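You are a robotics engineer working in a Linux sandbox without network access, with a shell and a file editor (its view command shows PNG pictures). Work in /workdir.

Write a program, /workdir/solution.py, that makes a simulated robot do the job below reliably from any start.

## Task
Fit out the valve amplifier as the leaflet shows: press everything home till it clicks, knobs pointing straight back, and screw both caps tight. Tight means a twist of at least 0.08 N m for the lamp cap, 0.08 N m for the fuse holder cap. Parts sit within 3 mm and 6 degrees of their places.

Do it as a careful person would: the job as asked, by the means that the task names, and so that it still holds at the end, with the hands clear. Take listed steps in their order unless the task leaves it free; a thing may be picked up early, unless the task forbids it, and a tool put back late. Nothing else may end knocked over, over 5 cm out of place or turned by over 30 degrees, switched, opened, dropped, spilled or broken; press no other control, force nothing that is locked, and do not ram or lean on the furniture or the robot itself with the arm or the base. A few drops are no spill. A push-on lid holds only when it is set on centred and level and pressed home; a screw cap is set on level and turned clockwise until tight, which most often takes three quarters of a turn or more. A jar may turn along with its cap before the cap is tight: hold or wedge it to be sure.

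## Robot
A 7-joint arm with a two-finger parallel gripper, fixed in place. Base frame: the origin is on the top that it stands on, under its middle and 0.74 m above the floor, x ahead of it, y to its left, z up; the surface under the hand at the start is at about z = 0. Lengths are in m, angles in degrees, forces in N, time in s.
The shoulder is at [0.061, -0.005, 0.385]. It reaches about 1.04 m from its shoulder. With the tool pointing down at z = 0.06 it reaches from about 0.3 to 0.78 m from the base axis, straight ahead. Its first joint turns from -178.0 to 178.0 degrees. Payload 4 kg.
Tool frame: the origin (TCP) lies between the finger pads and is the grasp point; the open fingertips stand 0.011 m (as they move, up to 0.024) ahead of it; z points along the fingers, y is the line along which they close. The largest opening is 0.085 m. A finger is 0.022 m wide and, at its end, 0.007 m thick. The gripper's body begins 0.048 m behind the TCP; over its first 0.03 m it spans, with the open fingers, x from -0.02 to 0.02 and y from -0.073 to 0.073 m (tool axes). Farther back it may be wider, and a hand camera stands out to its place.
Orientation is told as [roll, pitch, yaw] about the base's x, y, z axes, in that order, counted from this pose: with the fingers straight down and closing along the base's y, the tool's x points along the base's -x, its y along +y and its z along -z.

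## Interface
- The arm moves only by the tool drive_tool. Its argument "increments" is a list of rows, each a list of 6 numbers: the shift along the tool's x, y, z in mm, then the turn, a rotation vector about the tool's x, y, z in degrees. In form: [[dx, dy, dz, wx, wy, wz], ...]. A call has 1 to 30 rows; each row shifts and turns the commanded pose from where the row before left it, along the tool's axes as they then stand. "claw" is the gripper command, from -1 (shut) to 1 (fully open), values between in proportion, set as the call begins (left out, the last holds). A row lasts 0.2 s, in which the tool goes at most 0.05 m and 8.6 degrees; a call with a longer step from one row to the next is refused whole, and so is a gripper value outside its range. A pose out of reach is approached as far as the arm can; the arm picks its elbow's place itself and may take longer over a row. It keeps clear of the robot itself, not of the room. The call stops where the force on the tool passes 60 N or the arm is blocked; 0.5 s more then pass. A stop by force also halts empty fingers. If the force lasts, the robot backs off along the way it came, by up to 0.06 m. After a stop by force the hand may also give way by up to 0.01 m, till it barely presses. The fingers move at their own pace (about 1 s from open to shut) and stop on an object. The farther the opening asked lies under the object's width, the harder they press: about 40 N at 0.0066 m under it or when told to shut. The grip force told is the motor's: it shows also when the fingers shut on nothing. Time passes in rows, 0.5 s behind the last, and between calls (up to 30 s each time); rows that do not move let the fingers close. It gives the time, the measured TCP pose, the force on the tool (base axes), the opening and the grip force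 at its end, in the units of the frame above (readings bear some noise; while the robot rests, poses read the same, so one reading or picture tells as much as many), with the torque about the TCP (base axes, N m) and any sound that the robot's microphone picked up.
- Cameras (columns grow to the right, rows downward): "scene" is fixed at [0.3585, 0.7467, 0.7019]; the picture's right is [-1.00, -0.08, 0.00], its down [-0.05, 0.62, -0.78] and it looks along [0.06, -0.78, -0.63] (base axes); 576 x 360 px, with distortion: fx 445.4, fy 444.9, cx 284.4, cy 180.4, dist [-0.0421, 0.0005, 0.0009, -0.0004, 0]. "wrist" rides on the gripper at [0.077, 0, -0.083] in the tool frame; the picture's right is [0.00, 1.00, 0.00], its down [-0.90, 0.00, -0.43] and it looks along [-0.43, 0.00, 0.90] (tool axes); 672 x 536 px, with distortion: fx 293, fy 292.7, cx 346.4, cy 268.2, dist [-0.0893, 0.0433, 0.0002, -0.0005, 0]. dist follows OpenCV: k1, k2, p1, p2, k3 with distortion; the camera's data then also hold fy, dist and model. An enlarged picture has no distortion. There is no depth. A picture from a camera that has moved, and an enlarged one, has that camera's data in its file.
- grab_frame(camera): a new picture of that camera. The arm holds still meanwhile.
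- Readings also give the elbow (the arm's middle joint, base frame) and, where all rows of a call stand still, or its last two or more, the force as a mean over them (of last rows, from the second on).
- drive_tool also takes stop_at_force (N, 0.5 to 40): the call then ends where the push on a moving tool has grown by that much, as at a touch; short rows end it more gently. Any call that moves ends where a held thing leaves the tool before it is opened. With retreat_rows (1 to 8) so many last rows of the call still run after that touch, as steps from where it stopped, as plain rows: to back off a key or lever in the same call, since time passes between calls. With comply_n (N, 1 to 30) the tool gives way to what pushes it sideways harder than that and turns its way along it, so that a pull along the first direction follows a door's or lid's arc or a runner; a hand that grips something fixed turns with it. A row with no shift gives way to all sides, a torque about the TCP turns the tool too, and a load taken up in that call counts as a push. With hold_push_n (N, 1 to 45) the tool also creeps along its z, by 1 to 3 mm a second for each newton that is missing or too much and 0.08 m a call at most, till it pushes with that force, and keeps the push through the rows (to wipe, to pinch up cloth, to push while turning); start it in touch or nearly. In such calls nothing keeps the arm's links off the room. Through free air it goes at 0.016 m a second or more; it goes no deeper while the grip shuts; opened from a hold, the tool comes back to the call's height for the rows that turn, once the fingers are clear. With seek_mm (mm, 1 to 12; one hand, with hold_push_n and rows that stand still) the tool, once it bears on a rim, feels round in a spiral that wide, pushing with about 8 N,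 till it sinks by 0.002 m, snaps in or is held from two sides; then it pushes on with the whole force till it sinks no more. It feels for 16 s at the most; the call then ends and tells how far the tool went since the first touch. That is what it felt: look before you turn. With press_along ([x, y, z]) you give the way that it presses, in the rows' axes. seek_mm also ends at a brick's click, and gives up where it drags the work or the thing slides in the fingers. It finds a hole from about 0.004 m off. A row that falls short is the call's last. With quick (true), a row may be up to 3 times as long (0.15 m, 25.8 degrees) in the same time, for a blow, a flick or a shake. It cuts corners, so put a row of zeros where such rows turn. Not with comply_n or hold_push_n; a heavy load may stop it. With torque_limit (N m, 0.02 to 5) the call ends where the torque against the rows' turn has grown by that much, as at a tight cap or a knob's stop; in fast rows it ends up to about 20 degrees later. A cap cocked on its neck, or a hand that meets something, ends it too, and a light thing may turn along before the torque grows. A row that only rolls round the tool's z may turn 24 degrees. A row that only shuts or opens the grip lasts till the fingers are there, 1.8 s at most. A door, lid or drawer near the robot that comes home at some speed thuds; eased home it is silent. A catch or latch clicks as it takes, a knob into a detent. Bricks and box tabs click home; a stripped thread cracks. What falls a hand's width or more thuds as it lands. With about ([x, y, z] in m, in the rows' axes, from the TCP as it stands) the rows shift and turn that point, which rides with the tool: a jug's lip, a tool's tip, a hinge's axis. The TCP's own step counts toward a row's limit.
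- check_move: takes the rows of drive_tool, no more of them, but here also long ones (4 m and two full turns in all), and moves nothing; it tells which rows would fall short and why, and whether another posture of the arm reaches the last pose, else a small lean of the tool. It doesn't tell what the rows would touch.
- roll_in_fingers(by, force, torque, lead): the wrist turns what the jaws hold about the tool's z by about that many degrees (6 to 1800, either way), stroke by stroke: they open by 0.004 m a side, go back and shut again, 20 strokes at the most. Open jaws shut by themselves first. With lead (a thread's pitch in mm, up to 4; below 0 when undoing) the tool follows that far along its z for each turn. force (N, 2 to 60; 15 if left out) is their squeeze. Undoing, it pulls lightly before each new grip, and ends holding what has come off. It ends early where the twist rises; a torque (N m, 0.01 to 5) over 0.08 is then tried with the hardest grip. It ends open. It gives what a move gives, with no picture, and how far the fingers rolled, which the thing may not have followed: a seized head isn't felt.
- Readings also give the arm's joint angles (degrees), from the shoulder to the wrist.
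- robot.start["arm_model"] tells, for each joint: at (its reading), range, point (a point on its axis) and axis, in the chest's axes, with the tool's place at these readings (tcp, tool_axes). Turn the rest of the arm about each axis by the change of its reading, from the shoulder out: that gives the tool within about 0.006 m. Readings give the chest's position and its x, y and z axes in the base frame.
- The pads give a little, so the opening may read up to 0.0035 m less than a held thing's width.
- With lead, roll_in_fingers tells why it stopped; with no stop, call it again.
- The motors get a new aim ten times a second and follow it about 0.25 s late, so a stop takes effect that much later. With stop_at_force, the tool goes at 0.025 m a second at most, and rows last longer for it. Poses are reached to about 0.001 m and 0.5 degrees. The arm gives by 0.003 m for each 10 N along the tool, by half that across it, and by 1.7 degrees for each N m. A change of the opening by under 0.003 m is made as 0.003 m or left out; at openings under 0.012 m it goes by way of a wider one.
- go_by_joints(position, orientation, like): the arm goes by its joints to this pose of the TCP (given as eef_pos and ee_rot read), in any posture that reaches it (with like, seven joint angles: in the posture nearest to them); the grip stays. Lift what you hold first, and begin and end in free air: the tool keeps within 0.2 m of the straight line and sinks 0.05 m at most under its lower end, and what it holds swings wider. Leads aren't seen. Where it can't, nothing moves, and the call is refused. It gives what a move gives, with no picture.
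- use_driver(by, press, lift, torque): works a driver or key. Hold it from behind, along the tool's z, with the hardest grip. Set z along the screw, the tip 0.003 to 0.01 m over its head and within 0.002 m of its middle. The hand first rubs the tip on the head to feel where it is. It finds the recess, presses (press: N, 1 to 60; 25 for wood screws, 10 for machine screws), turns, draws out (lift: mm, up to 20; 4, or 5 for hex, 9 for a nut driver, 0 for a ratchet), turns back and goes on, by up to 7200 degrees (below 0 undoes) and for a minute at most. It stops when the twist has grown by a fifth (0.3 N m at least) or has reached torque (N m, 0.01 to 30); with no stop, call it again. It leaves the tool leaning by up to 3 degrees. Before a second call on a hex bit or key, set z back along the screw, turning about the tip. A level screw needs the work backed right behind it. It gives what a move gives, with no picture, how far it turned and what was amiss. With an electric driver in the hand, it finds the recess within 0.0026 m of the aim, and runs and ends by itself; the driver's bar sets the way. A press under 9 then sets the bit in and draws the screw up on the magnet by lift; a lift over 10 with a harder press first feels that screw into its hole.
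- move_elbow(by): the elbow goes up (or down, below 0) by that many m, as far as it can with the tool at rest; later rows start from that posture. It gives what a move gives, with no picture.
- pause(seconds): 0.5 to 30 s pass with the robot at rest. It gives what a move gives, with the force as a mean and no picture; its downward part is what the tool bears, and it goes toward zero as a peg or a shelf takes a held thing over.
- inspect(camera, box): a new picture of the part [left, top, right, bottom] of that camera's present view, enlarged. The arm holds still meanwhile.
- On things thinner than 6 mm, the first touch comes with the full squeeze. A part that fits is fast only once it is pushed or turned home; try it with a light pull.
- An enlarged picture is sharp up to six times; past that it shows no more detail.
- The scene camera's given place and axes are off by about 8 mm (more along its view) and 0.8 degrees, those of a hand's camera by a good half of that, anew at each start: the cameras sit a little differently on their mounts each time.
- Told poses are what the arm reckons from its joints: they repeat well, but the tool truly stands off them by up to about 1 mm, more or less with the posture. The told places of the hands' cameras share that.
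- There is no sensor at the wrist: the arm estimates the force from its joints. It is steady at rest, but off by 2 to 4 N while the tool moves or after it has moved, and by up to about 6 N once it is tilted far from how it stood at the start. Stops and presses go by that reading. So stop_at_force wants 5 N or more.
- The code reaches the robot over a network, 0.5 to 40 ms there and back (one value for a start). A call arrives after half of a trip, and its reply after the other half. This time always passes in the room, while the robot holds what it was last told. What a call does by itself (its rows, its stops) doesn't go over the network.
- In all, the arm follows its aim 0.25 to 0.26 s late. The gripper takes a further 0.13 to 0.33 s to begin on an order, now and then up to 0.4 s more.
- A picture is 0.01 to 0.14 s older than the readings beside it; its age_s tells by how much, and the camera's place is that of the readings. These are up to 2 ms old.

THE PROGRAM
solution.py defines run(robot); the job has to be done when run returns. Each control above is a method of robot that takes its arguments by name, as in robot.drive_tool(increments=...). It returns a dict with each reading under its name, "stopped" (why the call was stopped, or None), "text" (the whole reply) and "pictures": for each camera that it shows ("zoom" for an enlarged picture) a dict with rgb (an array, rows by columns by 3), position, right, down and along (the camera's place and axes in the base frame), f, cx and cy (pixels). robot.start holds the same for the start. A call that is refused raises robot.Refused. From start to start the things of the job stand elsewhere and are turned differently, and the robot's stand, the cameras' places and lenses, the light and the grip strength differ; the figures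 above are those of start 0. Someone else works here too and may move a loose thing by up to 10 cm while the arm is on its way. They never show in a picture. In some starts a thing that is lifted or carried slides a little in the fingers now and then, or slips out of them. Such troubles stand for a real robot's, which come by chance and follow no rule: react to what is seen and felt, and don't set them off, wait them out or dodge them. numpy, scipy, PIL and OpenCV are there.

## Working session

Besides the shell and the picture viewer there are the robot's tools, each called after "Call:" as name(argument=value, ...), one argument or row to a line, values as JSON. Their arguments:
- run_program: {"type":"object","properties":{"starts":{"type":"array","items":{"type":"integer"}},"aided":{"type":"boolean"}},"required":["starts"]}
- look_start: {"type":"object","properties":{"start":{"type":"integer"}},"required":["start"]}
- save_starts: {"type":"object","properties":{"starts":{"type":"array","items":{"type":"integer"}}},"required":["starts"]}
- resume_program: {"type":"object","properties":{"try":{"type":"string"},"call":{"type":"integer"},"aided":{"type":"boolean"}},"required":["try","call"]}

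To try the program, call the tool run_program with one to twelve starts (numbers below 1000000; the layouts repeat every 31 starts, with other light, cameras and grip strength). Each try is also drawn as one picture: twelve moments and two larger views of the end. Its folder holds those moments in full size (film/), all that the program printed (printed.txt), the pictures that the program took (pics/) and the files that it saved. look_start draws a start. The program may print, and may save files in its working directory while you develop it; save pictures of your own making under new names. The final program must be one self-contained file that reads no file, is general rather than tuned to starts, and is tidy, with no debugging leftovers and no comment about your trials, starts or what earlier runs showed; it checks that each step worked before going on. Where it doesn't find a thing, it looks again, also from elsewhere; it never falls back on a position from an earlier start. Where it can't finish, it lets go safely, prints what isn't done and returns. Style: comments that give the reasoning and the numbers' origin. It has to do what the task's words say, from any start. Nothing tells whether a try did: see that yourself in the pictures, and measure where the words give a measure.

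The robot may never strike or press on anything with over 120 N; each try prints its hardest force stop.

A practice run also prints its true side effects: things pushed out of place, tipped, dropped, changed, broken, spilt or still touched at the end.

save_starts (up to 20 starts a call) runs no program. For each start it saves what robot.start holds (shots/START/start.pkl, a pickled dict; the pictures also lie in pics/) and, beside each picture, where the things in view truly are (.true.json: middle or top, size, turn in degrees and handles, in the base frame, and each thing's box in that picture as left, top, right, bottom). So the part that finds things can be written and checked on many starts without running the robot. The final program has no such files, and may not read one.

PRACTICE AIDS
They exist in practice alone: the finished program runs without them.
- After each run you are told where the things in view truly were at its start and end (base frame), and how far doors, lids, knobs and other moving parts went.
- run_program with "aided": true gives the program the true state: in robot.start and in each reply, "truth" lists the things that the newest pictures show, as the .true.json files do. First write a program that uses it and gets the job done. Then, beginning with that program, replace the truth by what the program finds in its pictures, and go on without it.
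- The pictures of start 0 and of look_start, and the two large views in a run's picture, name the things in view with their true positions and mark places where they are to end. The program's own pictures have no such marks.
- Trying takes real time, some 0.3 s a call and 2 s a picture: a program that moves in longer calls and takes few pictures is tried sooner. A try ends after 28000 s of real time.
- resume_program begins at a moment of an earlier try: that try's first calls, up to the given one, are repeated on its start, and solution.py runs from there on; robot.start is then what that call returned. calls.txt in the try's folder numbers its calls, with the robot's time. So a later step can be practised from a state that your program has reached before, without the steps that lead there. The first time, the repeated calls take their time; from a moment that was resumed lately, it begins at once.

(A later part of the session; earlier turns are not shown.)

```bash
cd /workdir; wc -l src/*.py; cat build.sh
```

```text
   167 src/10_geometry.py
   129 src/20_robot.py
   132 src/25_pictures.py
   182 src/30_things.py
   165 src/35_parts.py
   253 src/40_vision.py
   117 src/50_arm.py
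    98 src/55_bench.py
   296 src/57_finding.py
   149 src/60_motion.py
   351 src/65_grips.py
   245 src/70_survey.py
   337 src/80_handling.py
   136 src/90_job.py
  2757 total
#!/bin/bash
cd /workdir; cat src/*.py > dev/sol.py; [ "$1" = "-n" ] || cat src/*.py "$@" > solution.py
```

```bash
cd /workdir; cat src/65_grips.py
```

```text
# --------------------------------------------------------------------------------------
# Choosing how to hold a part
# --------------------------------------------------------------------------------------

SPINS = np.arange(0, 360, 15.0)  # of the hand about a part's axis
PAD_HALF, PAD_DEPTH = 11, 28     # mm of a finger's pad that are used
LEAST_MARGIN = 2 * MM            # between a part and each open finger
LEAST_GAP = 0.8 * MM             # between the hand and anything else


@dataclass
class Grips:
    """Ways to hold a kind of part: the tool's pose in the part's frame before any spin about its
    axis, the width held, and a cost that is 0 for a perfectly firm and sure grip."""
    pose: Pose
    width: np.ndarray
    cost: np.ndarray

    def __getitem__(self, index):
        return Grips(self.pose[index], self.width[index], self.cost[index])

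    def tools(self, pose):
        """Tool poses (grip, spin) on a part at this pose."""
        return (pose @ Pose(rot=about(UP, SPINS)))[None] @ self.pose[:, None]

    @property
    def tilt(self):
        return angle_between(self.pose.axis, -UP)


@functools.cache
def side_grips(kind):
    """Grips across the part's width. The hand tilts about the line along which the fingers close:
    at 0 it comes over the part's top, at 90 from the side."""
    step = np.clip(kind.radius / 3.5, 1.2, 4)
    tilts = np.r_[0, np.outer((1, -1), [8, 15, 22, 30, 37, 45, 52, 60, 68, *range(75, 180, 15)]).ravel()]
    tilt, out, up = grid(tilts, step * np.arange(-6, 7),
                         np.arange(0, kind.length + 8, max(step, kind.length / 16)))
    rot, tip = POINTING_DOWN @ about(Y, tilt), np.stack([out, 0 * out, up], -1)
    # How far each point of the part's axis lies inside the pad's outline.
    heights = np.arange(0.25, kind.length, 0.5)
    across, _, ahead = np.moveaxis((np.outer(heights, UP) - tip[:, None]) @ rot, -1, 0)
    inset = np.minimum(PAD_HALF - np.abs(across), -ahead)
    radii = kind.radius_at(heights)
    half = np.sqrt(np.maximum(radii ** 2 - np.minimum(inset + 0.7, 0) ** 2, 0)).max(1)
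    touching = (inset > 0.8) & (-ahead < PAD_DEPTH) & (radii > half[:, None] - 0.45)
    contact, deepest = 0.5 * touching.sum(1), np.where(touching, inset, 0).max(1)
    off_middle = np.abs((touching @ heights) / np.maximum(touching.sum(1), 1) / kind.length - 0.55)
    cost = (2.5 * np.maximum(0, 1 - contact / min(1.3 * kind.radius + 3, 16)) ** 2
            + 2 * np.maximum(0, 1 - deepest / min(kind.radius, 7)) ** 2 + 1.5 * off_middle)
    width = np.round(2 * half) * MM
    grips = Grips(Pose(tip * MM, rot) @ Pose(-np.outer(tip_reach(width), UP)), width, cost)
    grips = grips[(contact >= 2.5) & (half > kind.radius - 2.3)]  # never by the pins
    # The part's far end must not meet the knuckles.
    return grips[hand_gaps(kind.solids(Pose()), grips.pose, grips.width + 5 * MM, MM) > 0]


@functools.cache
def end_grips(kind):
    """Grips from end to end, for a part that lies too close to other things to be taken by its sides.
    The fingers may stand off its middle and skewed to it, as long as both ends stay on the pads."""
    aside, skew, spin, depth = grid((0, -2, 2, -4, 4, -6, 6), (0, -7, 7, -13, 13), (0, SPINS[1] / 2), (0.35, 0.6))
    off = np.abs(aside) + kind.length / 2 * np.abs(np.sin(np.radians(skew)))
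    width = np.full(len(aside), kind.length * MM)
    pose = (Pose([0, 0, kind.length / 2 * MM], about(UP, spin) @ about(X, 90.0) @ about(UP, skew))
            @ Pose(np.stack([aside * MM, 0 * aside, depth * kind.radius * MM - tip_reach(width)], -1)))
    cost = 30 / kind.radius - 1 + off / 6 - depth  # a slim part's round end slips off its pad
    return Grips(pose, width, cost)[(off < PAD_HALF - 2) & (width < FULLY_OPEN - 3 * MM)]


def saddles(part):
    """Tool poses at which the tips of the half-open fingers rest astride a lying part, and their
    opening. Leaning sideways by more than a little would roll the part out from under them."""
    kind = part.kind
    width = round(1.2 * kind.radius) * MM
    share, pitch, roll, flip = grid((0.35, 0.5, 0.65), (0, -15, 15), (0, -7, 7), (0, 180))
    over = (np.sqrt(kind.radius ** 2 - (width / 2 / MM) ** 2) + PAD_HALF * np.abs(np.sin(np.radians(pitch)))) * MM
    crest = Pose(part.pose.place(np.outer(share, UP) * kind.length * MM),
                 about(UP, bearing(part.pose.axis) + flip) @ about(X, roll))
    return crest @ Pose(np.outer(over, UP), POINTING_DOWN @ about(Y, pitch)) @ Pose(-UP * tip_reach(width)), width


def hand_gaps(solids, tools, widths, enough, hopeless=0.0):
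    gaps = np.zeros(len(tools))
    for width in np.unique(widths.round(3)):
        use = widths.round(3) == width
        gaps[use] = clearance(solids, tools[use], hand_balls(min(width, FULLY_OPEN)), enough, hopeless)
    return gaps


def tilt_cost(tilt):
    """A hand that comes from above presses best and leaves the part straightest."""
    return (tilt / 40) ** 2


def askew(tools):
    """How far from level the line is along which the fingers close."""
    return np.abs(angle_between(tools.rot[..., 1], UP) - 90)


@dataclass
class Goal:
    """Where to let go of a part."""
    pose: Pose
    cost: float = 0.0
    seat: Seat = None  # the hole or shaft that it goes into or onto, if any

    @property
    def keyed(self):
        """Whether the part's turn about its own axis matters."""
        return self.seat is not None and self.seat.kind is KNOB


@dataclass
class Transfer:
    part: Part
    grip: Pose  # the tool in the part's frame
    width: float
    goals: list
    cost: float
    drag: np.ndarray = None  # the shift, if the part is dragged instead of lifted


class Planner:
    def __init__(self, bench):
        self.bench = bench
        self.failed = []  # tool poses at which a grasp went wrong

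    def rate(self, tools, widths, *without, margin=LEAST_MARGIN):
        """The cost of having the hand at these poses (any array shape), open and shut."""
        bench, shape = self.bench, tools.pos.shape[:-1]
        tools, widths = stacked([tools]), np.broadcast_to(widths, shape).ravel()
        cost = np.where(tools.axis[:, 2] < -0.3, 0.0, np.inf)  # at most 72 degrees from upright
        solids = bench.solids(*without)
        slabs = [s for s in solids if isinstance(s, Box) and s.top < tools.pos[:, 2].min() - 5 * MM]
        others = [s for s in solids if s not in slabs]

        def add(costs):
            use = np.flatnonzero(np.isfinite(cost))
            if len(use):
                cost[use] += costs(tools[use], widths[use])

        def nearness(solids, opened, ample, weight, least=LEAST_GAP):
            def costs(tools, widths):
                gaps = hand_gaps(solids, tools, widths + opened, ample, least)
                return np.where(gaps < least, np.inf, weight * np.minimum(1 - gaps / ample, 3) ** 2)
            return costs

        add(nearness(slabs, 0, 3 * MM, 1))
        add(nearness(others, 2 * margin, 7 * MM, 3))
        for over in (0, 0.045):  # the hand comes from above
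            add(lambda tools, _: posture(tools.shifted(UP * over))[1] / 2)
        add(nearness(others, 0, 2 * MM, 0))
        # Clutter is known only roughly, and rather too large, so some overlap merely costs.
        add(nearness(bench.clutter, 2 * margin, 6 * MM, 1, least=-18 * MM))
        for pose in self.failed:
            alike = (norm(tools.pos - pose.pos) < 12 * MM) & (dot(tools.rot, pose.rot).sum(-1) > 2.85)
            cost += 3 * alike
        return cost.reshape(shape)

    def placings(self, grips, goal, *without):
        """Tool poses (grip, spin) that bring a part to a goal, and their costs."""
        tools = grips.tools(goal.pose)
        return tools, (self.rate(tools, grips.width[:, None], *without) + goal.cost
                       + tilt_cost(angle_between(tools.axis, -UP)) + (askew(tools) / 10) ** 2)

    def transfer(self, part, goals, grips, limit, ignoring=None):
        """The cheapest way to take a part to one of the goals, or None if all cost over the limit."""
        if not goals or not self.liftable(part, ignoring):
            return None
        floor = grips.cost + min(goal.cost for goal in goals)
        if all(Part(part.kind, goal.pose).upright for goal in goals):
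            floor = floor + tilt_cost(grips.tilt)
        best, order, size = None, np.argsort(floor), 400 if part.lying else 60
        for first in range(0, len(order), size):
            if floor[order[first]] > limit - 0.8:
                break
            batch, least = grips[order[first:first + size]], floor[order[first:first + size]]
            picks = batch.tools(part.pose)
            pick, sound = np.full(picks.pos.shape[:2], np.inf), askew(picks) < 36
            if sound.any():
                pick[sound] = self.rate(picks[sound], (batch.width[:, None] + 0 * SPINS)[sound], part, ignoring)
            pick += (askew(picks) / 20) ** 2 + tilt_cost(1.5 * np.maximum(angle_between(picks.axis, -UP) - 40, 0))
            for goal in goals:
                use = np.flatnonzero(pick.min(1) + least < limit)
                use = use[np.argsort((pick.min(1) + least)[use])[:60]]
                if len(use):
                    place = self.placings(batch[use], goal, part, ignoring)[1]
                    total = (pick[use] + batch.cost[use, None]
                             + (place if goal.keyed else place.min(1, keepdims=True)))
                    grip, spin = np.unravel_index(total.argmin(), total.shape)
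                    if total[grip, spin] < limit:
                        limit = total[grip, spin]
                        best = Transfer(part, part.pose.inverse() @ picks[use[grip], spin],
                                        batch.width[use[grip]], goals, limit)
        return best

    def liftable(self, part, ignoring):
        """Whether no other part lies over this one."""
        others = [solid for other in self.bench.parts if other not in (part, ignoring) and other.lying
                  for solid in other.kind.solids(other.pose)]
        gaps = clearance(others, part.pose.shifted(np.outer(np.arange(0, 30, 4) * MM, UP)), part.kind.balls)
        return gaps.min() > min(gaps[0], 0) - 1.5 * MM

    def placing(self, load, width, goals):
        """The best of the goals for the part in the hand, and the tool's pose there."""
        grip = Grips(load.pose.inverse()[None], np.array([width]), np.zeros(1))
        options = []
        # Fingers that reach deeper than planned touch down first, and the part drops the rest.
        raised = [Goal(goal.pose.shifted(UP * 2.5 * MM), goal.cost + 2) for goal in goals if not goal.seat]
        for goal in goals + raised:
            tools, cost = self.placings(grip, goal)
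            spin = 0 if goal.keyed else cost[0].argmin()
            options.append((cost[0, spin], goal, tools[0, spin]))
        cost, goal, tool = min(options, key=lambda option: option[0], default=(np.inf, None, None))
        if not np.isfinite(cost):
            raise Trouble(f"the {load.kind.name} cannot be put there as it is held")
        return goal, tool

    def seat_goals(self, seat):
        """A part that drops into its hole by itself may be let go once a fifth of it is in."""
        heights = [seat.snug if seat.kind in CAPS else seat.home]
        if seat.kind in SLIM:
            heights += list(np.arange(seat.home + 2, seat.mouth - seat.kind.length / 5, 2))
        return [Goal(self.bench.place(seat, z), 0.1 * (z - heights[0]), seat) for z in heights]

    def standing_goals(self, part):
        """Places to stand a part on. The more slender it is, the better a hole in its store is."""
        kind, bench = part.kind, self.bench
        holes = [seat for seat in STORES if seat.kind is kind and seat.mouth > seat.home
                 and seat.fixture in bench.poses and bench.vacant(seat)]
        return ([goal for seat in holes[:2] for goal in self.seat_goals(seat)[::2]]
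                + [Goal(Pose(point), kind.length / kind.radii[0] / 5) for point in self.free_places(part)])

    def lying_goals(self, part):
        """Places to lay a part on, turned so that it is easy to take and stand up afterwards."""
        poses = [self.bench.lay_down(part.kind, point, yaw)
                 for point in self.free_places(part) for yaw in range(0, 360, 30)]
        slanting = Pose([0, 0, 0.6 * part.kind.length * MM], POINTING_DOWN @ about(Y, np.array([45.0, -45.0])))
        grips = Grips(slanting @ Pose([0, 0, -0.033]), np.full(2, 2 * part.kind.radius * MM), np.zeros(2))
        goals = []
        for pose in poses:
            tools = grips.tools(pose)
            cost = self.rate(tools[askew(tools) < 5], grips.width[0], part).min()
            goals.append(Goal(pose, min(cost, 10)))
        return sorted(goals, key=lambda goal: goal.cost)[:5]

    def free_places(self, part, count=3):
        """Open, level places within easy reach, the nearest to the part first."""
        bench = self.bench
        points = np.array([(*np.multiply(square, SQUARE), bench.level) for square in bench.bare]).reshape(-1, 3)
        room = distance_to(bench.solids(part)[1:] + bench.clutter, points + UP * 6 * MM)
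        reach = norm((points - SHOULDER)[:, :2])
        # Keep a hand's breadth from where no bench was seen: that may be its edge.
        inland = (norm(points[:, None] - points) < 2.2 * SQUARE).sum(1) >= 11
        cost = norm(points - part.middle) + 4 * np.maximum(0, 0.07 - room) + 2 * np.abs(reach - 0.42)
        cost[(room < 0.035) | ~inland] = np.inf
        places = []
        while len(places) < count and np.isfinite(cost).any():
            places.append(points[cost.argmin()])
            cost[norm(points - places[-1]) < 0.05] = np.inf
        return places

    def next_transfer(self, seat):
        """The next move toward filling a seat: straight there if the hand can, else by way of
        a place where the part is easier to take, else clearing away what is in the way.
        A move by way of another place is charged for the further moves that it needs."""
        parts = sorted(self.bench.loose(seat.kind), key=lambda part: not part.upright)
        best, limit = None, 20.0
        for part in parts:
            if part.upright or seat.kind is not KNOB:  # else its pointer cannot be seen
                best = self.transfer(part, self.seat_goals(seat), side_grips(part.kind), limit) or best
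                limit = best.cost if best else limit
        for part in parts:
            if limit > 4 and (detour := self.detour(part, limit)):
                best, limit = detour, detour.cost
        return best

    def detour(self, part, limit, ignoring=None):
        best = None
        for goals, grips, charge in ((self.standing_goals, side_grips, 2.5), (self.lying_goals, side_grips, 4),
                                     (self.lying_goals, end_grips, 4)):
            if limit > charge + 1 and (part.lying or grips is side_grips):
                found = self.transfer(part, goals(part), grips(part.kind), limit - charge, ignoring)
                if found:
                    found.cost += charge
                    best, limit = found, found.cost
        return self.drag(part, limit, ignoring) or best

    def drag(self, part, limit, ignoring, charge=9.5, ample=20 * MM):
        """The cheapest way to drag a lying part out of a tight place, or None."""
        bench, bottom = self.bench, part.middle[2] - part.kind.radius * MM
        if not part.lying or limit < charge + 1 or not self.liftable(part, ignoring):
            return None
        walls = [solid for solid in bench.solids(part, ignoring) + bench.clutter
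                 if not isinstance(solid, Box) or solid.top > bottom + 2 * MM]
        shifts = heading(np.arange(0, 360, 10))[:, None] * np.arange(0, 0.13, 0.005)[:, None]
        room = clearance(walls, part.pose.shifted(shifts.reshape(-1, 3)), part.kind.balls, ample)
        room = room.reshape(shifts.shape[:2])
        # It must not be pressed against anything or go over an edge, and has to gain room.
        level = np.abs(bench.ground(part.middle + shifts) - bottom) < 3 * MM
        passable = np.minimum.accumulate(level & (room > min(room[0, 0], 0) - MM), 1)
        sideways = norm(np.cross(unit(shifts), part.pose.axis))
        costs = np.where(passable & (room > room[0, 0] + 8 * MM),
                         charge + 10 * norm(shifts) + 4 * (1 - room / ample) ** 2 + 2 * sideways ** 2, np.inf)
        tools, width = saddles(part)
        best = None
        for k in np.argsort(costs, None)[:15]:
            shift = shifts.reshape(-1, 3)[k]
            if costs.flat[k] < limit:
                way = tools[None].shifted(np.linspace(0, 1, 6)[:, None, None] * shift)
                total = (costs.flat[k] + self.rate(way, width, part, ignoring, margin=0).max(0)
                         + tilt_cost(2 * angle_between(tools.axis, -UP)) + askew(tools) / 7)
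                if total.min() < limit:
                    limit = total.min()
                    best = Transfer(part, part.pose.inverse() @ tools[total.argmin()], width, [], limit, shift)
        return best

    def clearing_transfer(self, kind):
        """A move that takes away a neighbour which keeps the hand from a part of this kind."""
        loose = [part for part in self.bench.parts if not part.seat]
        for part in self.bench.loose(kind):
            for other in sorted(loose, key=lambda other: norm(other.middle - part.middle))[1:4]:
                if norm(other.middle - part.middle) < 0.1 and self.detour(part, 17, other):
                    if transfer := self.detour(other, 20):
                        return transfer
        return None

    def stroke(self, part, wanted):
        """The best grip for turning a seated part clockwise by up to `wanted` degrees at a time:
        the tool's pose at the stroke's start, the width held and the stroke's angle."""
        grips = side_grips(part.kind)
        grips = grips[(grips.tilt < 40) & (grips.cost < grips.cost.min() + 0.7)]
        grips = grips[np.argsort(grips.cost + tilt_cost(grips.tilt) / 4)[:250]]
        tools = grips.tools(part.pose)
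        cost = self.rate(tools, grips.width[:, None], part) + (grips.cost + tilt_cost(grips.tilt))[:, None]
        q = posture(tools)[0]
        smooth = np.abs(q - np.roll(q, 1, 1)).max(-1) < 45  # no change of posture to the next spin
        worst, options = cost, []
        for steps in range(1, int(wanted / SPINS[1]) + 1):
            worst = np.maximum(worst, np.roll(cost, steps, 1))
            worst[~np.roll(smooth, steps - 1, 1)] = np.inf
            grip, spin = np.unravel_index(worst.argmin(), worst.shape)
            sweep = steps * SPINS[1]
            options.append((worst[grip, spin] + 4 * wanted / sweep, tools[grip, spin], grips.width[grip], sweep))
        cost, *best = min(options, key=lambda option: option[0])
        if not np.isfinite(cost):
            raise Trouble(f"the hand cannot turn the {part.kind.name}")
        return best
```

```bash
cd /workdir; cat src/90_job.py
```

```text
# --------------------------------------------------------------------------------------
# The job
# --------------------------------------------------------------------------------------

POINTER_WITHIN = 5.0  # degrees: the task's 6, less the error of measuring


class Job:
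    MOST_MOVES = 24  # for one seat, retries included

    def __init__(self, robot):
        self.arm, self.bench = Arm(robot), Bench()
        self.mover, self.planner = Mover(self.arm, self.bench), Planner(self.bench)
        self.surveyor = Surveyor(self.mover)
        self.handler = Handler(self.surveyor, self.planner)
        self.plans = []  # functions that give the goals for the part in the hand, try by try
        self.done = []

    def run(self):
        self.surveyor.find_chassis()
        self.surveyor.search()
        for seat in SEATS:
            self.fill(seat)
            self.done.append(seat)

    def fill(self, seat):
        """Makes one move after another till the seat's part is in it and fast."""
        trouble, self.planner.failed = None, []
        for _ in range(self.MOST_MOVES):
            try:
                if trouble:
                    last, trouble = trouble, None
                    self.recover(last, seat)
                elif self.mover.load:
                    self.unload()
                elif part := self.bench.occupant(seat):
                    if self.fasten(part):
                        return
                else:
                    self.fetch(seat)
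            except Trouble as error:
                print(f"{seat.kind.name}: {error}")
                trouble = error
                if isinstance(error, Dropped):
                    self.mover.load = None
        raise Hopeless(f"gave up on the {seat.kind.name}")

    def recover(self, trouble, seat):
        if not self.mover.load and self.arm.width < 0.06:
            self.mover.rise()
            self.arm.open_to(FULLY_OPEN)
        if self.mover.load:
            self.handler.measure_held()
        if trouble.place is None:
            return
        at_seat = norm((trouble.place - self.bench.place(seat, 0).pos)[:2]) < 0.07
        if at_seat and self.surveyor.missing()[seat.kind] and not self.bench.occupant(seat):
            self.mover.rise()
            self.surveyor.check_seat(seat)
            if self.bench.occupant(seat):
                return
        self.surveyor.search(trouble.place, seat.kind)

    def fetch(self, seat):
        for side in (45, 0, 22):  # each search looks from other sides
            if not self.bench.loose(seat.kind):
                self.surveyor.search(needed=seat.kind, side=side)
        if not self.bench.loose(seat.kind):
            raise Hopeless(f"no {seat.kind.name} is to be seen")
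        transfer = self.planner.next_transfer(seat) or self.planner.clearing_transfer(seat.kind)
        if not transfer:
            raise Trouble(f"the fingers cannot get at the {seat.kind.name}", self.bench.loose(seat.kind)[0].middle)
        if transfer.goals:
            self.handler.pick(transfer)
            self.plans = [lambda: transfer.goals]
            if transfer.goals[0].seat is seat:  # a second try, wherever the chassis may be by then
                self.plans.append(lambda: self.planner.seat_goals(seat))
        else:
            self.handler.drag(transfer)

    def unload(self):
        """Puts the held part where it was meant to go. If that has failed, the part may have been
        misjudged, so it is put down anywhere and examined afresh."""
        if self.plans:
            self.handler.put(self.plans.pop(0)())
        else:
            held = self.handler.held()
            part = self.handler.put(self.planner.standing_goals(held) + self.planner.lying_goals(held))
            self.bench.parts.remove(part)
            self.surveyor.examine(part)

    def fasten(self, part):
        """Does the next thing that a seated part needs; tells whether it needs no more."""
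        seat, handler = part.seat, self.handler
        if seat.kind in CAPS:
            if not handler.screw_tight(part):
                raise Trouble("the cap does not get tight")
        elif seat.snug > seat.home and not part.clicked:
            handler.press_on_top(part)
            if not part.clicked:  # it counts as loose again, so it is taken out and set in anew
                part.seat = None
                raise Trouble(f"the {seat.kind.name} does not click", part.middle)
        else:
            return self.check_pointer(part) if seat.kind is KNOB else True
        part.pose = Pose(self.bench.place(seat, seat.home).pos, part.pose.rot)
        if seat.kind is KNOB or not part.clicked:
            self.surveyor.glance(part, shift=0.5, rise=1)
        return seat.kind in CAPS

    def check_pointer(self, part):
        """A knob that points amiss counts as loose again, so that it is pulled off and put on anew."""
        if abs(wrap(self.bench.place(part.seat, 0).yaw - part.pose.yaw)) > POINTER_WITHIN:
            part.seat, part.clicked = None, False
        return part.clicked

    def finish(self):
        """Leaves nothing in the hand, and the hand well clear."""
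        self.plans = []
        for step in (self.unload, self.handler.put_down_here):
            if self.mover.load:
                with contextlib.suppress(Trouble):
                    step()
        with contextlib.suppress(Trouble):
            self.mover.rise(0.25)
        for seat in SEATS:
            if seat not in self.done:
                print(f"not done: the {seat.kind.name} at {seat.at}")


def run(robot):
    job = Job(robot)
    try:
        job.run()
    except (Trouble, Hopeless) as trouble:
        print(trouble)
    job.finish()
```

```bash
cd /workdir; cat src/70_survey.py src/60_motion.py
```

```text
# --------------------------------------------------------------------------------------
# Surveying the bench
# --------------------------------------------------------------------------------------

CALIBRATED, FIXTURE_SEEN = 0.55, 0.42  # shares of edges that tell a true fit from a chance one
CLOSE_RADIUS = 0.125  # of the ball that a close-up of an area takes in: a whole tray
# Large parts are sought first, so that they are not taken for small ones.
SEARCH_ORDER = (RECTIFIER, POWER, SHIELD, PREAMP, LAMP_CAP, KNOB, FUSE_CAP, BULB, FUSE)


class Surveyor:
    """Keeps the bench's record true to what the wrist camera sees."""

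    def __init__(self, mover):
        self.mover, self.arm, self.bench = mover, mover.arm, mover.bench

    def find_chassis(self):
        """Finds the chassis from high up, calibrates the camera on it, and finds the leaflet."""
        bench = self.bench
        for side in (15, 55, -25, 95, -65):
            middle = SHOULDER * [1, 1, 0] + 0.3 * heading(side)
            with contextlib.suppress(Trouble):
                self.mover.look(middle, 0.62, slanted(5, side), dips=[-12])
            overview = self.arm.picture()
            pose, support = search_fixture([overview], CHASSIS, Plan(middle, 0.45, 3 * MM), bench.level)
            if support > FIXTURE_SEEN:
                bench.move(CHASSIS, pose)
                if pictures := self.calibrate():
                    bench.leaflet = search_leaflet([overview] + pictures, bench.row()) or bench.leaflet
                    return
        raise Trouble("the chassis was not found")

    def calibrate(self):
        """Rolling the tool shows the camera's offset across it, leaning shows the offset along it.
        Gives the pictures taken, or None if they don't agree."""
        bench, row, pictures = self.bench, self.bench.row(), []
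        for along, slant, side, roll in ((-60, 30, 180, -100), (0, 10, 0, -100), (60, 30, 0, 0),
                                         (0, 22, -90, 0), (-60, 30, 180, 100), (60, 25, 0, 100)):
            point = row.place(np.array([along, -15, CHASSIS.top]) * MM)
            sides = row.yaw + side + np.array([0, -30, 30, -60, 60])
            spins = bearing(point - SHOULDER) + 180 + roll + np.array([0, -20, 20, -40, 40])
            with contextlib.suppress(Trouble):
                self.mover.look(point, 0.28, slanted(slant, sides), spins)
                pictures.append(self.arm.picture())
        if len(pictures) < 4:
            return None
        mount_error, pose, support = calibrate(pictures, bench.poses[CHASSIS], bench.part_solids())
        if support < CALIBRATED:
            return None
        bench.move(CHASSIS, pose)
        bench.level = pose.pos[2]
        plate = np.vstack([picture.colours(CHASSIS.face(pose)) for picture in pictures])
        self.arm.calibration.mount_error = mount_error
        self.arm.calibration.plate_rgb = tuple(np.median(plate, 0))
        return pictures

    def views(self, point, radius, distance, slant, bearings, wide=True):
        """Wide pictures and close-ups of the ball about a point, from each of the bearings."""
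        wides, closes = [], []
        for side in bearings:
            try:
                self.mover.look(point, distance, slanted(slant, side + np.array([0, -20, 20])))
            except Dropped:
                raise
            except Trouble:
                continue
            wides += [self.arm.picture()] if wide else []
            closes.append(self.arm.close_up(point, radius))
        return wides, closes

    def missing(self):
        """How many parts of each kind are not accounted for."""
        known = self.bench.parts + [self.mover.load] * bool(self.mover.load)
        return (collections.Counter(seat.kind for seat in SEATS)
                - collections.Counter(part.kind for part in known))

    def places(self):
        """Where to look for things: beside the chassis's ends, on it, and then all around it."""
        for fixture, x in ((RACK, -0.32), (TRAY, 0.32)):
            yield self.bench.poses[fixture].pos if fixture in self.bench.poses else self.bench.row().place([x, 0, 0])
        for x, y in ((0, 0), (0.5, -0.1), (-0.5, -0.1), (0.3, -0.22), (-0.3, -0.22), (0.3, 0.25), (-0.3, 0.25)):
            point = self.bench.row().place([x, y, 0])
            out = (point - SHOULDER) * [1, 1, 0]
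            yield point + unit(out) * max(0, 0.25 - norm(out))  # nearer, the arm hides too much

    def search(self, first=None, needed=None, side=45):
        """Looks at one area after another till a part of the needed kind is known, or all parts."""
        areas = []
        for point in itertools.chain([] if first is None else [first], self.places()):
            if areas and (not self.missing() or self.bench.loose(needed)):
                break
            if all(norm((point - plan.middle)[:2]) > 0.05 for _, plan in areas):
                areas += self.study(point, side)
            if RACK in self.bench.poses and TRAY in self.bench.poses:
                self.find_strays([area for area in areas if area[0]])
                areas = [([], plan) for _, plan in areas]

    def study(self, point, side):
        """Looks at an area from four sides, beginning with this one, and checks the fixtures and the
        parts that belong there. Gives a list of the areas looked at: their pictures and their plans."""
        bench = self.bench
        point = np.r_[point[:2], bench.level + 0.015]
        wide, close = self.views(point, CLOSE_RADIUS, 0.31, 19, bench.row().yaw + side + np.arange(0, 360, 90))
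        plan = Plan(point, 0.26, 2 * MM)
        if len(wide) < 2:
            return []
        moved = [fixture for fixture in (CHASSIS, RACK, TRAY) if self.locate(fixture, plan, wide, close)]
        for part in [part for part in bench.parts if not part.seat]:
            pictures = sharpest(close, part.middle)
            if len(pictures) > 2 and not self.confirm(part, pictures, lean=2):
                bench.parts.remove(part)
        for fixture in (RACK, TRAY):
            if fixture in bench.poses and norm((bench.poses[fixture].pos - point)[:2]) < 0.05:
                self.check_store(fixture, close)
        areas = [(wide + close, plan)]
        for fixture in moved:
            if norm((bench.poses[fixture].pos - point)[:2]) >= 0.05:
                areas += self.study(bench.poses[fixture].pos, side)
        return areas

    def locate(self, fixture, plan, wide, close):
        """Updates a fixture's pose if the pictures should show it. Tells whether it is newly there."""
        bench, old = self.bench, self.bench.poses.get(fixture)
        if old and norm((old.pos - plan.middle)[:2]) > 0.12 + max(fixture.size) / 2 * MM:
            return False
        others = [solid for other, pose in bench.poses.items() if other is not fixture
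                  for solid in other.solids(pose)] + bench.part_solids()
        pose, support = fit_fixture(wide, fixture, old, others) if old else (None, 0)
        anew = support < FIXTURE_SEEN or face_share(wide, fixture, pose) < 0.4
        if anew:
            pose, support = search_fixture(wide, fixture, plan, bench.level, others)
            if support < FIXTURE_SEEN:
                if fixture is CHASSIS:
                    self.find_chassis()
                return False
            if old and abs(wrap(pose.yaw - old.yaw)) > 90:  # the outline is alike both ways round
                pose = pose @ HALF_TURN
        if norm((pose.pos - plan.middle)[:2]) < 0.05:
            pose = fit_fixture(close, fixture, pose, others, shift=1)[0]
        bench.move(fixture, pose)
        return anew

    def check_store(self, fixture, pictures):
        """Looks for missing parts where they are kept. On first sight these also show which way
        round the fixture stands."""
        bench, trials = self.bench, []
        first_sight = not any(part.kind is seat.kind for part in bench.parts
                              for seat in STORES if seat.fixture is fixture)
        for pose in [bench.poses[fixture], bench.poses[fixture] @ HALF_TURN][:1 + first_sight]:
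            bench.poses[fixture] = pose
            seats = [seat for seat in STORES
                     if seat.fixture is fixture and self.missing()[seat.kind] and bench.vacant(seat)]
            # Parts lean a little in their holes, the slimmer the more.
            trials.append((pose, [fit_part(pictures, seat.kind, bench.place(seat, seat.home), bench.things(),
                                           lean=0.3 + (seat.mouth - seat.home) / seat.kind.radius)
                                  for seat in seats]))
        bench.poses[fixture], sightings = max(trials, key=lambda trial: sum(s.score for s in trial[1]))
        for sighting in sorted(sightings, key=lambda s: -s.score):
            if sighting.score > PART_SEEN and self.missing()[sighting.part.kind]:
                bench.parts.append(sighting.part)
                self.read_pointer(sighting.part, pictures)

    def find_strays(self, areas):
        """Finds missing parts anywhere in the areas, then notes what else lies there."""
        bench = self.bench
        for kind in SEARCH_ORDER:
            if not self.missing()[kind]:
                continue
            sightings = [s for area in areas for s in TintMap(*area, bench).sightings(kind)]
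            for sighting in sorted(sightings, key=lambda s: -s.score)[:self.missing()[kind] + 2]:
                taken = distance_to(bench.part_solids(), sighting.part.middle) < 0
                if self.missing()[kind] and sighting.score > PART_SEEN / 2 and not taken:
                    self.examine(sighting.part)
        for pictures, plan in areas:
            tint_map = TintMap(pictures, plan, bench)
            bench.clutter = [old for old in bench.clutter if norm(old.plan.middle - plan.middle) > 0.1]
            bench.clutter.append(Clutter(tint_map))
            bench.bare |= tint_map.bare()

    def close_views(self, part):
        """Close-ups of a part toward both its ends and from its side, or else from higher up,
        till three show it clear of the cloth."""
        along = bearing(part.pose.axis) if part.lying else self.bench.row().yaw
        pictures, hull = [], part.pose.place(part.kind.hull)
        for slant, side in ((35, 0), (35, 90), (35, 180), (35, 270), (16, 290), (16, 160), (16, 70), (16, 0)):
            if sum(picture.veiled(hull).mean() < 0.3 for picture in pictures) < 3:
                pictures += self.views(part.middle, 0.02 + part.kind.length / 2 * MM, 0.29 - slant * MM,
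                                       slant, [along + side], wide=False)[1]
        return pictures

    def examine(self, part):
        """Takes close looks at what may be a part, and notes it if it is one."""
        pictures, others, sighting = self.close_views(part), self.bench.things(), Sighting(part, 0, 0)
        for _ in range(2):  # from a poor start, the fit needs a second round
            if sighting.certainty < 0.6:
                sighting = fit_either_way(pictures, part.kind, sighting.part.pose, self.bench, others, thorough=True)
        if sighting.certainty > 0.46 and len(pictures) > 1:  # a plug in the cable case reaches 0.42
            part = sighting.part
            if part.kind.hole:
                part.pose = max(part.pose, end_for_end(part.kind, part.pose),
                                key=lambda pose: hole_shown(pictures, part.kind, pose, others))
            self.bench.parts.append(part)
            self.read_pointer(part, pictures)

    def check_seat(self, seat):
        """Notes a part that has got into its seat unseen, as by slipping out of the fingers there."""
        bench = self.bench
        pictures = self.close_views(Part(seat.kind, bench.place(seat, seat.snug)))
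        sighting = max((fit_part(pictures, seat.kind, bench.place(seat, height), bench.things(), 1, 1.5, 2)
                        for height in np.arange(seat.home, seat.snug + 8, 3)), key=lambda s: s.score)
        if sighting.sure:
            sighting.part.seat = seat
            bench.parts.append(sighting.part)
            self.read_pointer(sighting.part, pictures)

    def confirm(self, part, pictures, **spreads):
        """Whether the pictures show a known part about where it should be; refines its pose if so."""
        sighting = fit_part(pictures, part.kind, part.pose, self.bench.things(part), **spreads)
        if sighting.sure:
            part.pose = sighting.part.pose
            self.read_pointer(part, pictures)
        return sighting.sure

    def glance(self, part, **spreads):
        """The same from where the hand is or, if something stands in the way, from where nothing does.
        A part that isn't seen from several sides either is struck from the record."""
        points = part.pose.place(part.kind.hull)
        points, others = points[points[:, 2] > part.middle[2]], self.bench.things(part)
        if in_sight(others, points, (self.arm.tool @ CAMERA_MOUNT).pos).mean() < 0.6:
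            ways = np.vstack([slanted(slant, range(0, 360, 30)) for slant in (10, 25)])
            shares = np.array([in_sight(others, points, part.middle + 0.25 * way).mean() for way in ways])
            self.mover.look(part.middle, 0.25, ways[shares > shares.max() - 0.1], dips=[-14])
        picture = self.arm.close_up(part.middle, 0.015 + part.kind.length / 2 * MM)
        if not (self.confirm(part, [picture], **spreads)
                or self.confirm(part, self.close_views(part), shift=3, rise=1, lean=3, swing=8)):
            self.bench.parts.remove(part)
            raise Trouble(f"the {part.kind.name} is not where it should be", part.middle)

    @staticmethod
    def read_pointer(part, pictures):
        if part.kind is KNOB:
            poses = (along_pointer(picture, part.pose) for picture in sharpest(pictures, part.top))
            part.pose = next(filter(None, poses), part.pose)


# --------------------------------------------------------------------------------------
# Getting about, and looking
# --------------------------------------------------------------------------------------

TRAVEL_GAP = 14 * MM  # fast rows cut corners by some millimetres
# Heights (mm) that are kept above whatever is known: carried parts go low, since they may slip,
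# but over a shield on the tray; looks stay over the valves in the rack, known yet or not.
CARRY_FLOOR, LOOK_FLOOR = 62, 100
HIGH_UP = 0.36  # of the TCP: the whole hand is then above the leaflet


def stacked(poses):
    return Pose(np.concatenate([p.pos.reshape(-1, 3) for p in poses]),
                np.concatenate([p.rot.reshape(-1, 3, 3) for p in poses]))


def straight_way(start, goal, step=0.01):
    rows = max(norm(goal.pos - start.pos) / step, norm(rotvec_of(start.rot.T @ goal.rot)) / 7, 1)
    return start.toward(goal, np.linspace(0, 1, int(np.ceil(rows)) + 1)[1:])


def joint_way(q_start, q_goal):
    """Tool poses, a row apart, that all joints turning evenly would give."""
    fine = tool_pose(np.linspace(q_start, q_goal, 61))
    turned = norm(rotvec_of(np.swapaxes(fine.rot[:-1], 1, 2) @ fine.rot[1:]))
    rows = 60 * max(norm(np.diff(fine.pos, axis=0)).max() / 0.042, turned.max() / 7.5)
    return tool_pose(np.linspace(q_start, q_goal, int(rows) + 2)[1:])


class Mover:
    """Moves the hand, and what it holds, through free air."""

    def __init__(self, arm, bench):
        self.arm, self.bench = arm, bench
        self.load = None  # the part in the hand; its pose is in the tool's frame

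    def balls(self):
        hand = hand_balls(round(self.arm.width, 3))
        if self.load is None:
            return hand
        load = self.load.kind.balls.copy()
        load[..., :3] = self.load.pose.place(load[..., :3])
        return np.concatenate([hand, load])

    def gaps(self, poses, floor=0):
        solids = self.bench.solids() + self.bench.clutter + [self.bench.all_below(floor)]
        return clearance(solids, poses, self.balls(), 2 * TRAVEL_GAP)

    def travel(self, goal, q_goal=None, floor=CARRY_FLOOR):
        """Goes to a pose, in the nearest posture or else in the handiest. An arm that has wound
        itself into a joint's stop is set afresh, high above everything, and tries again from there."""
        arm = self.arm
        for q in (posture(goal, arm.joints)[0] if q_goal is None else q_goal, posture(goal)[0]):
            if self.cross_over(goal, q, floor):
                return
        self.rise(HIGH_UP)
        side = bearing(arm.tool.pos + goal.pos - 2 * SHOULDER)
        high = Pose([*(SHOULDER + 0.4 * heading(side))[:2], HIGH_UP], about(UP, side + 180) @ POINTING_DOWN)
        if not self.cross_over(high, posture(high)[0], floor) and arm.tool.pos[2] > HIGH_UP - 0.1:
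            arm.set_posture(high, posture(high)[0])
        if not self.cross_over(goal, posture(goal)[0], floor):
            raise Trouble("the arm did not arrive")

    def find_way(self, goal, q_goal, floor):
        """The lowest way that is clear, as the pose to go up to, the poses across, and the pose and
        posture to come down from; or None. Either end rises only as far as it can."""
        arm = self.arm
        first, last = (arm.tool, arm.joints), (goal, q_goal)
        widest, way = TRAVEL_GAP / 4, None
        for height in np.arange(min(arm.tool.pos[2], goal.pos[2]), 0.55, 0.03):
            first = self.perch(arm.tool, arm.joints, height) or first
            last = self.perch(goal, q_goal, height) or last
            across = joint_way(first[1], last[1])
            if (gap := self.gaps(across, floor).min()) > widest + MM:
                widest, way = gap, (first[0], across, *last)
            if widest > TRAVEL_GAP - MM:
                break
        return way

    def cross_over(self, goal, q_goal, floor):
        """Goes up, across and down. Tells whether it arrived."""
        arm = self.arm
        if not (np.isfinite(posture(goal)[1]) and (way := self.find_way(goal, q_goal, floor))):
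            return False
        lifted, across, above, q_above = way
        self.drive([*straight_way(arm.tool, lifted, 0.03), *across[:-1], above])
        # Under rows the elbow and the wrist drift; go_by_joints puts them back.
        if np.abs(arm.joints - q_above).max() > 20 or not arm.is_at(above):
            sink = TRAVEL_GAP - self.gaps(joint_way(arm.joints, q_above)).min()
            if sink > 0 and (higher := self.perch(goal, q_goal, above.pos[2] + sink + 0.02)):
                self.rise(arm.tool.pos[2] + sink + 0.02)
                above, q_above = higher
            arm.set_posture(above, q_above)
        if arm.is_at(above) and not (norm(above.pos - goal.pos) < 1e-6 and arm.is_at(goal)):
            self.drive(list(straight_way(arm.tool, goal, 0.03)))
        return arm.is_at(goal)

    def perch(self, pose, q, height):
        """A pose over this one and at least this high, with a clear, straight way between the two,
        and its posture; or None. The wrist must not come too near the shoulder, so a leaning tool
        is righted, or drawn outward, as far as need be."""
        rise, righting = max(height - pose.pos[2], 0), rotvec_of(least_turn(pose.axis, -UP))
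        outward = unit((pose.pos - WRIST_TO_TCP * pose.axis - SHOULDER) * [1, 1, 0])
        for out, share in itertools.product((0, 0.4, 0.8), (0, 0.3, 0.6, 1)):
            over = Pose(pose.pos + rise * UP + out * min(rise, 0.2) * outward, turn(share * righting) @ pose.rot)
            way = straight_way(pose, over, 0.03)
            q_way, costs = posture(way, q)
            if np.isfinite(costs).all() and np.abs(np.diff([q, *q_way], axis=0)).max() < 60:
                gaps = self.gaps(stacked([pose, way]))
                if gaps.min() > min(gaps[0], TRAVEL_GAP) - 2 * MM:
                    return over, q_way[-1]
        return None

    def drive(self, poses):
        if "force" in (self.arm.follow(poses) or ""):
            raise Trouble("the hand met something on its way", self.arm.tool.pos)

    def rise(self, height=0.16):
        """Goes up till the TCP is at least this high."""
        arm = self.arm
        if arm.tool.pos[2] < height:
            over = self.perch(arm.tool, arm.joints, height)
            arm.glide(over[0] if over else arm.tool.shifted(UP * (height - arm.tool.pos[2])), 0.02)

    def look(self, point, distance, directions, spins=range(0, 360, 15), dips=(-24, -14, -4)):
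        """Brings the camera to the handiest of the given directions from a point, aimed at it.
        `spins` turn the camera about its line of sight. `dips` put the point that many degrees
        below the picture's middle; the fingers begin at +12."""
        directions = unit(np.reshape(directions, (-1, 3)))
        which, spin, dip = grid(range(len(directions)), spins, dips)
        away = directions[which.astype(int)]
        camera = Pose(point + distance * away, frame_along(away) @ about(UP, spin)
                      @ POINTING_DOWN @ about(UP, 90.0) @ about(X, dip))
        tools = camera @ CAMERA_MOUNT.inverse()
        q, cost = posture(tools, self.arm.joints)
        cost = cost + np.where(self.gaps(tools, LOOK_FLOOR) < TRAVEL_GAP + 2 * MM, np.inf, 0)
        best = cost.argmin()
        if not np.isfinite(cost[best]):
            raise Trouble("no place to look from")
        self.travel(tools[best], q[best], LOOK_FLOOR)
        self.arm.call("pause", seconds=0.5)  # a picture is older than its readings


def slanted(slant, bearings):
    """Unit vectors that lean from the upright toward these bearings."""
    slant = np.radians(slant)
    return np.sin(slant) * heading(np.asarray(bearings, float)) + np.cos(slant) * UP
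```

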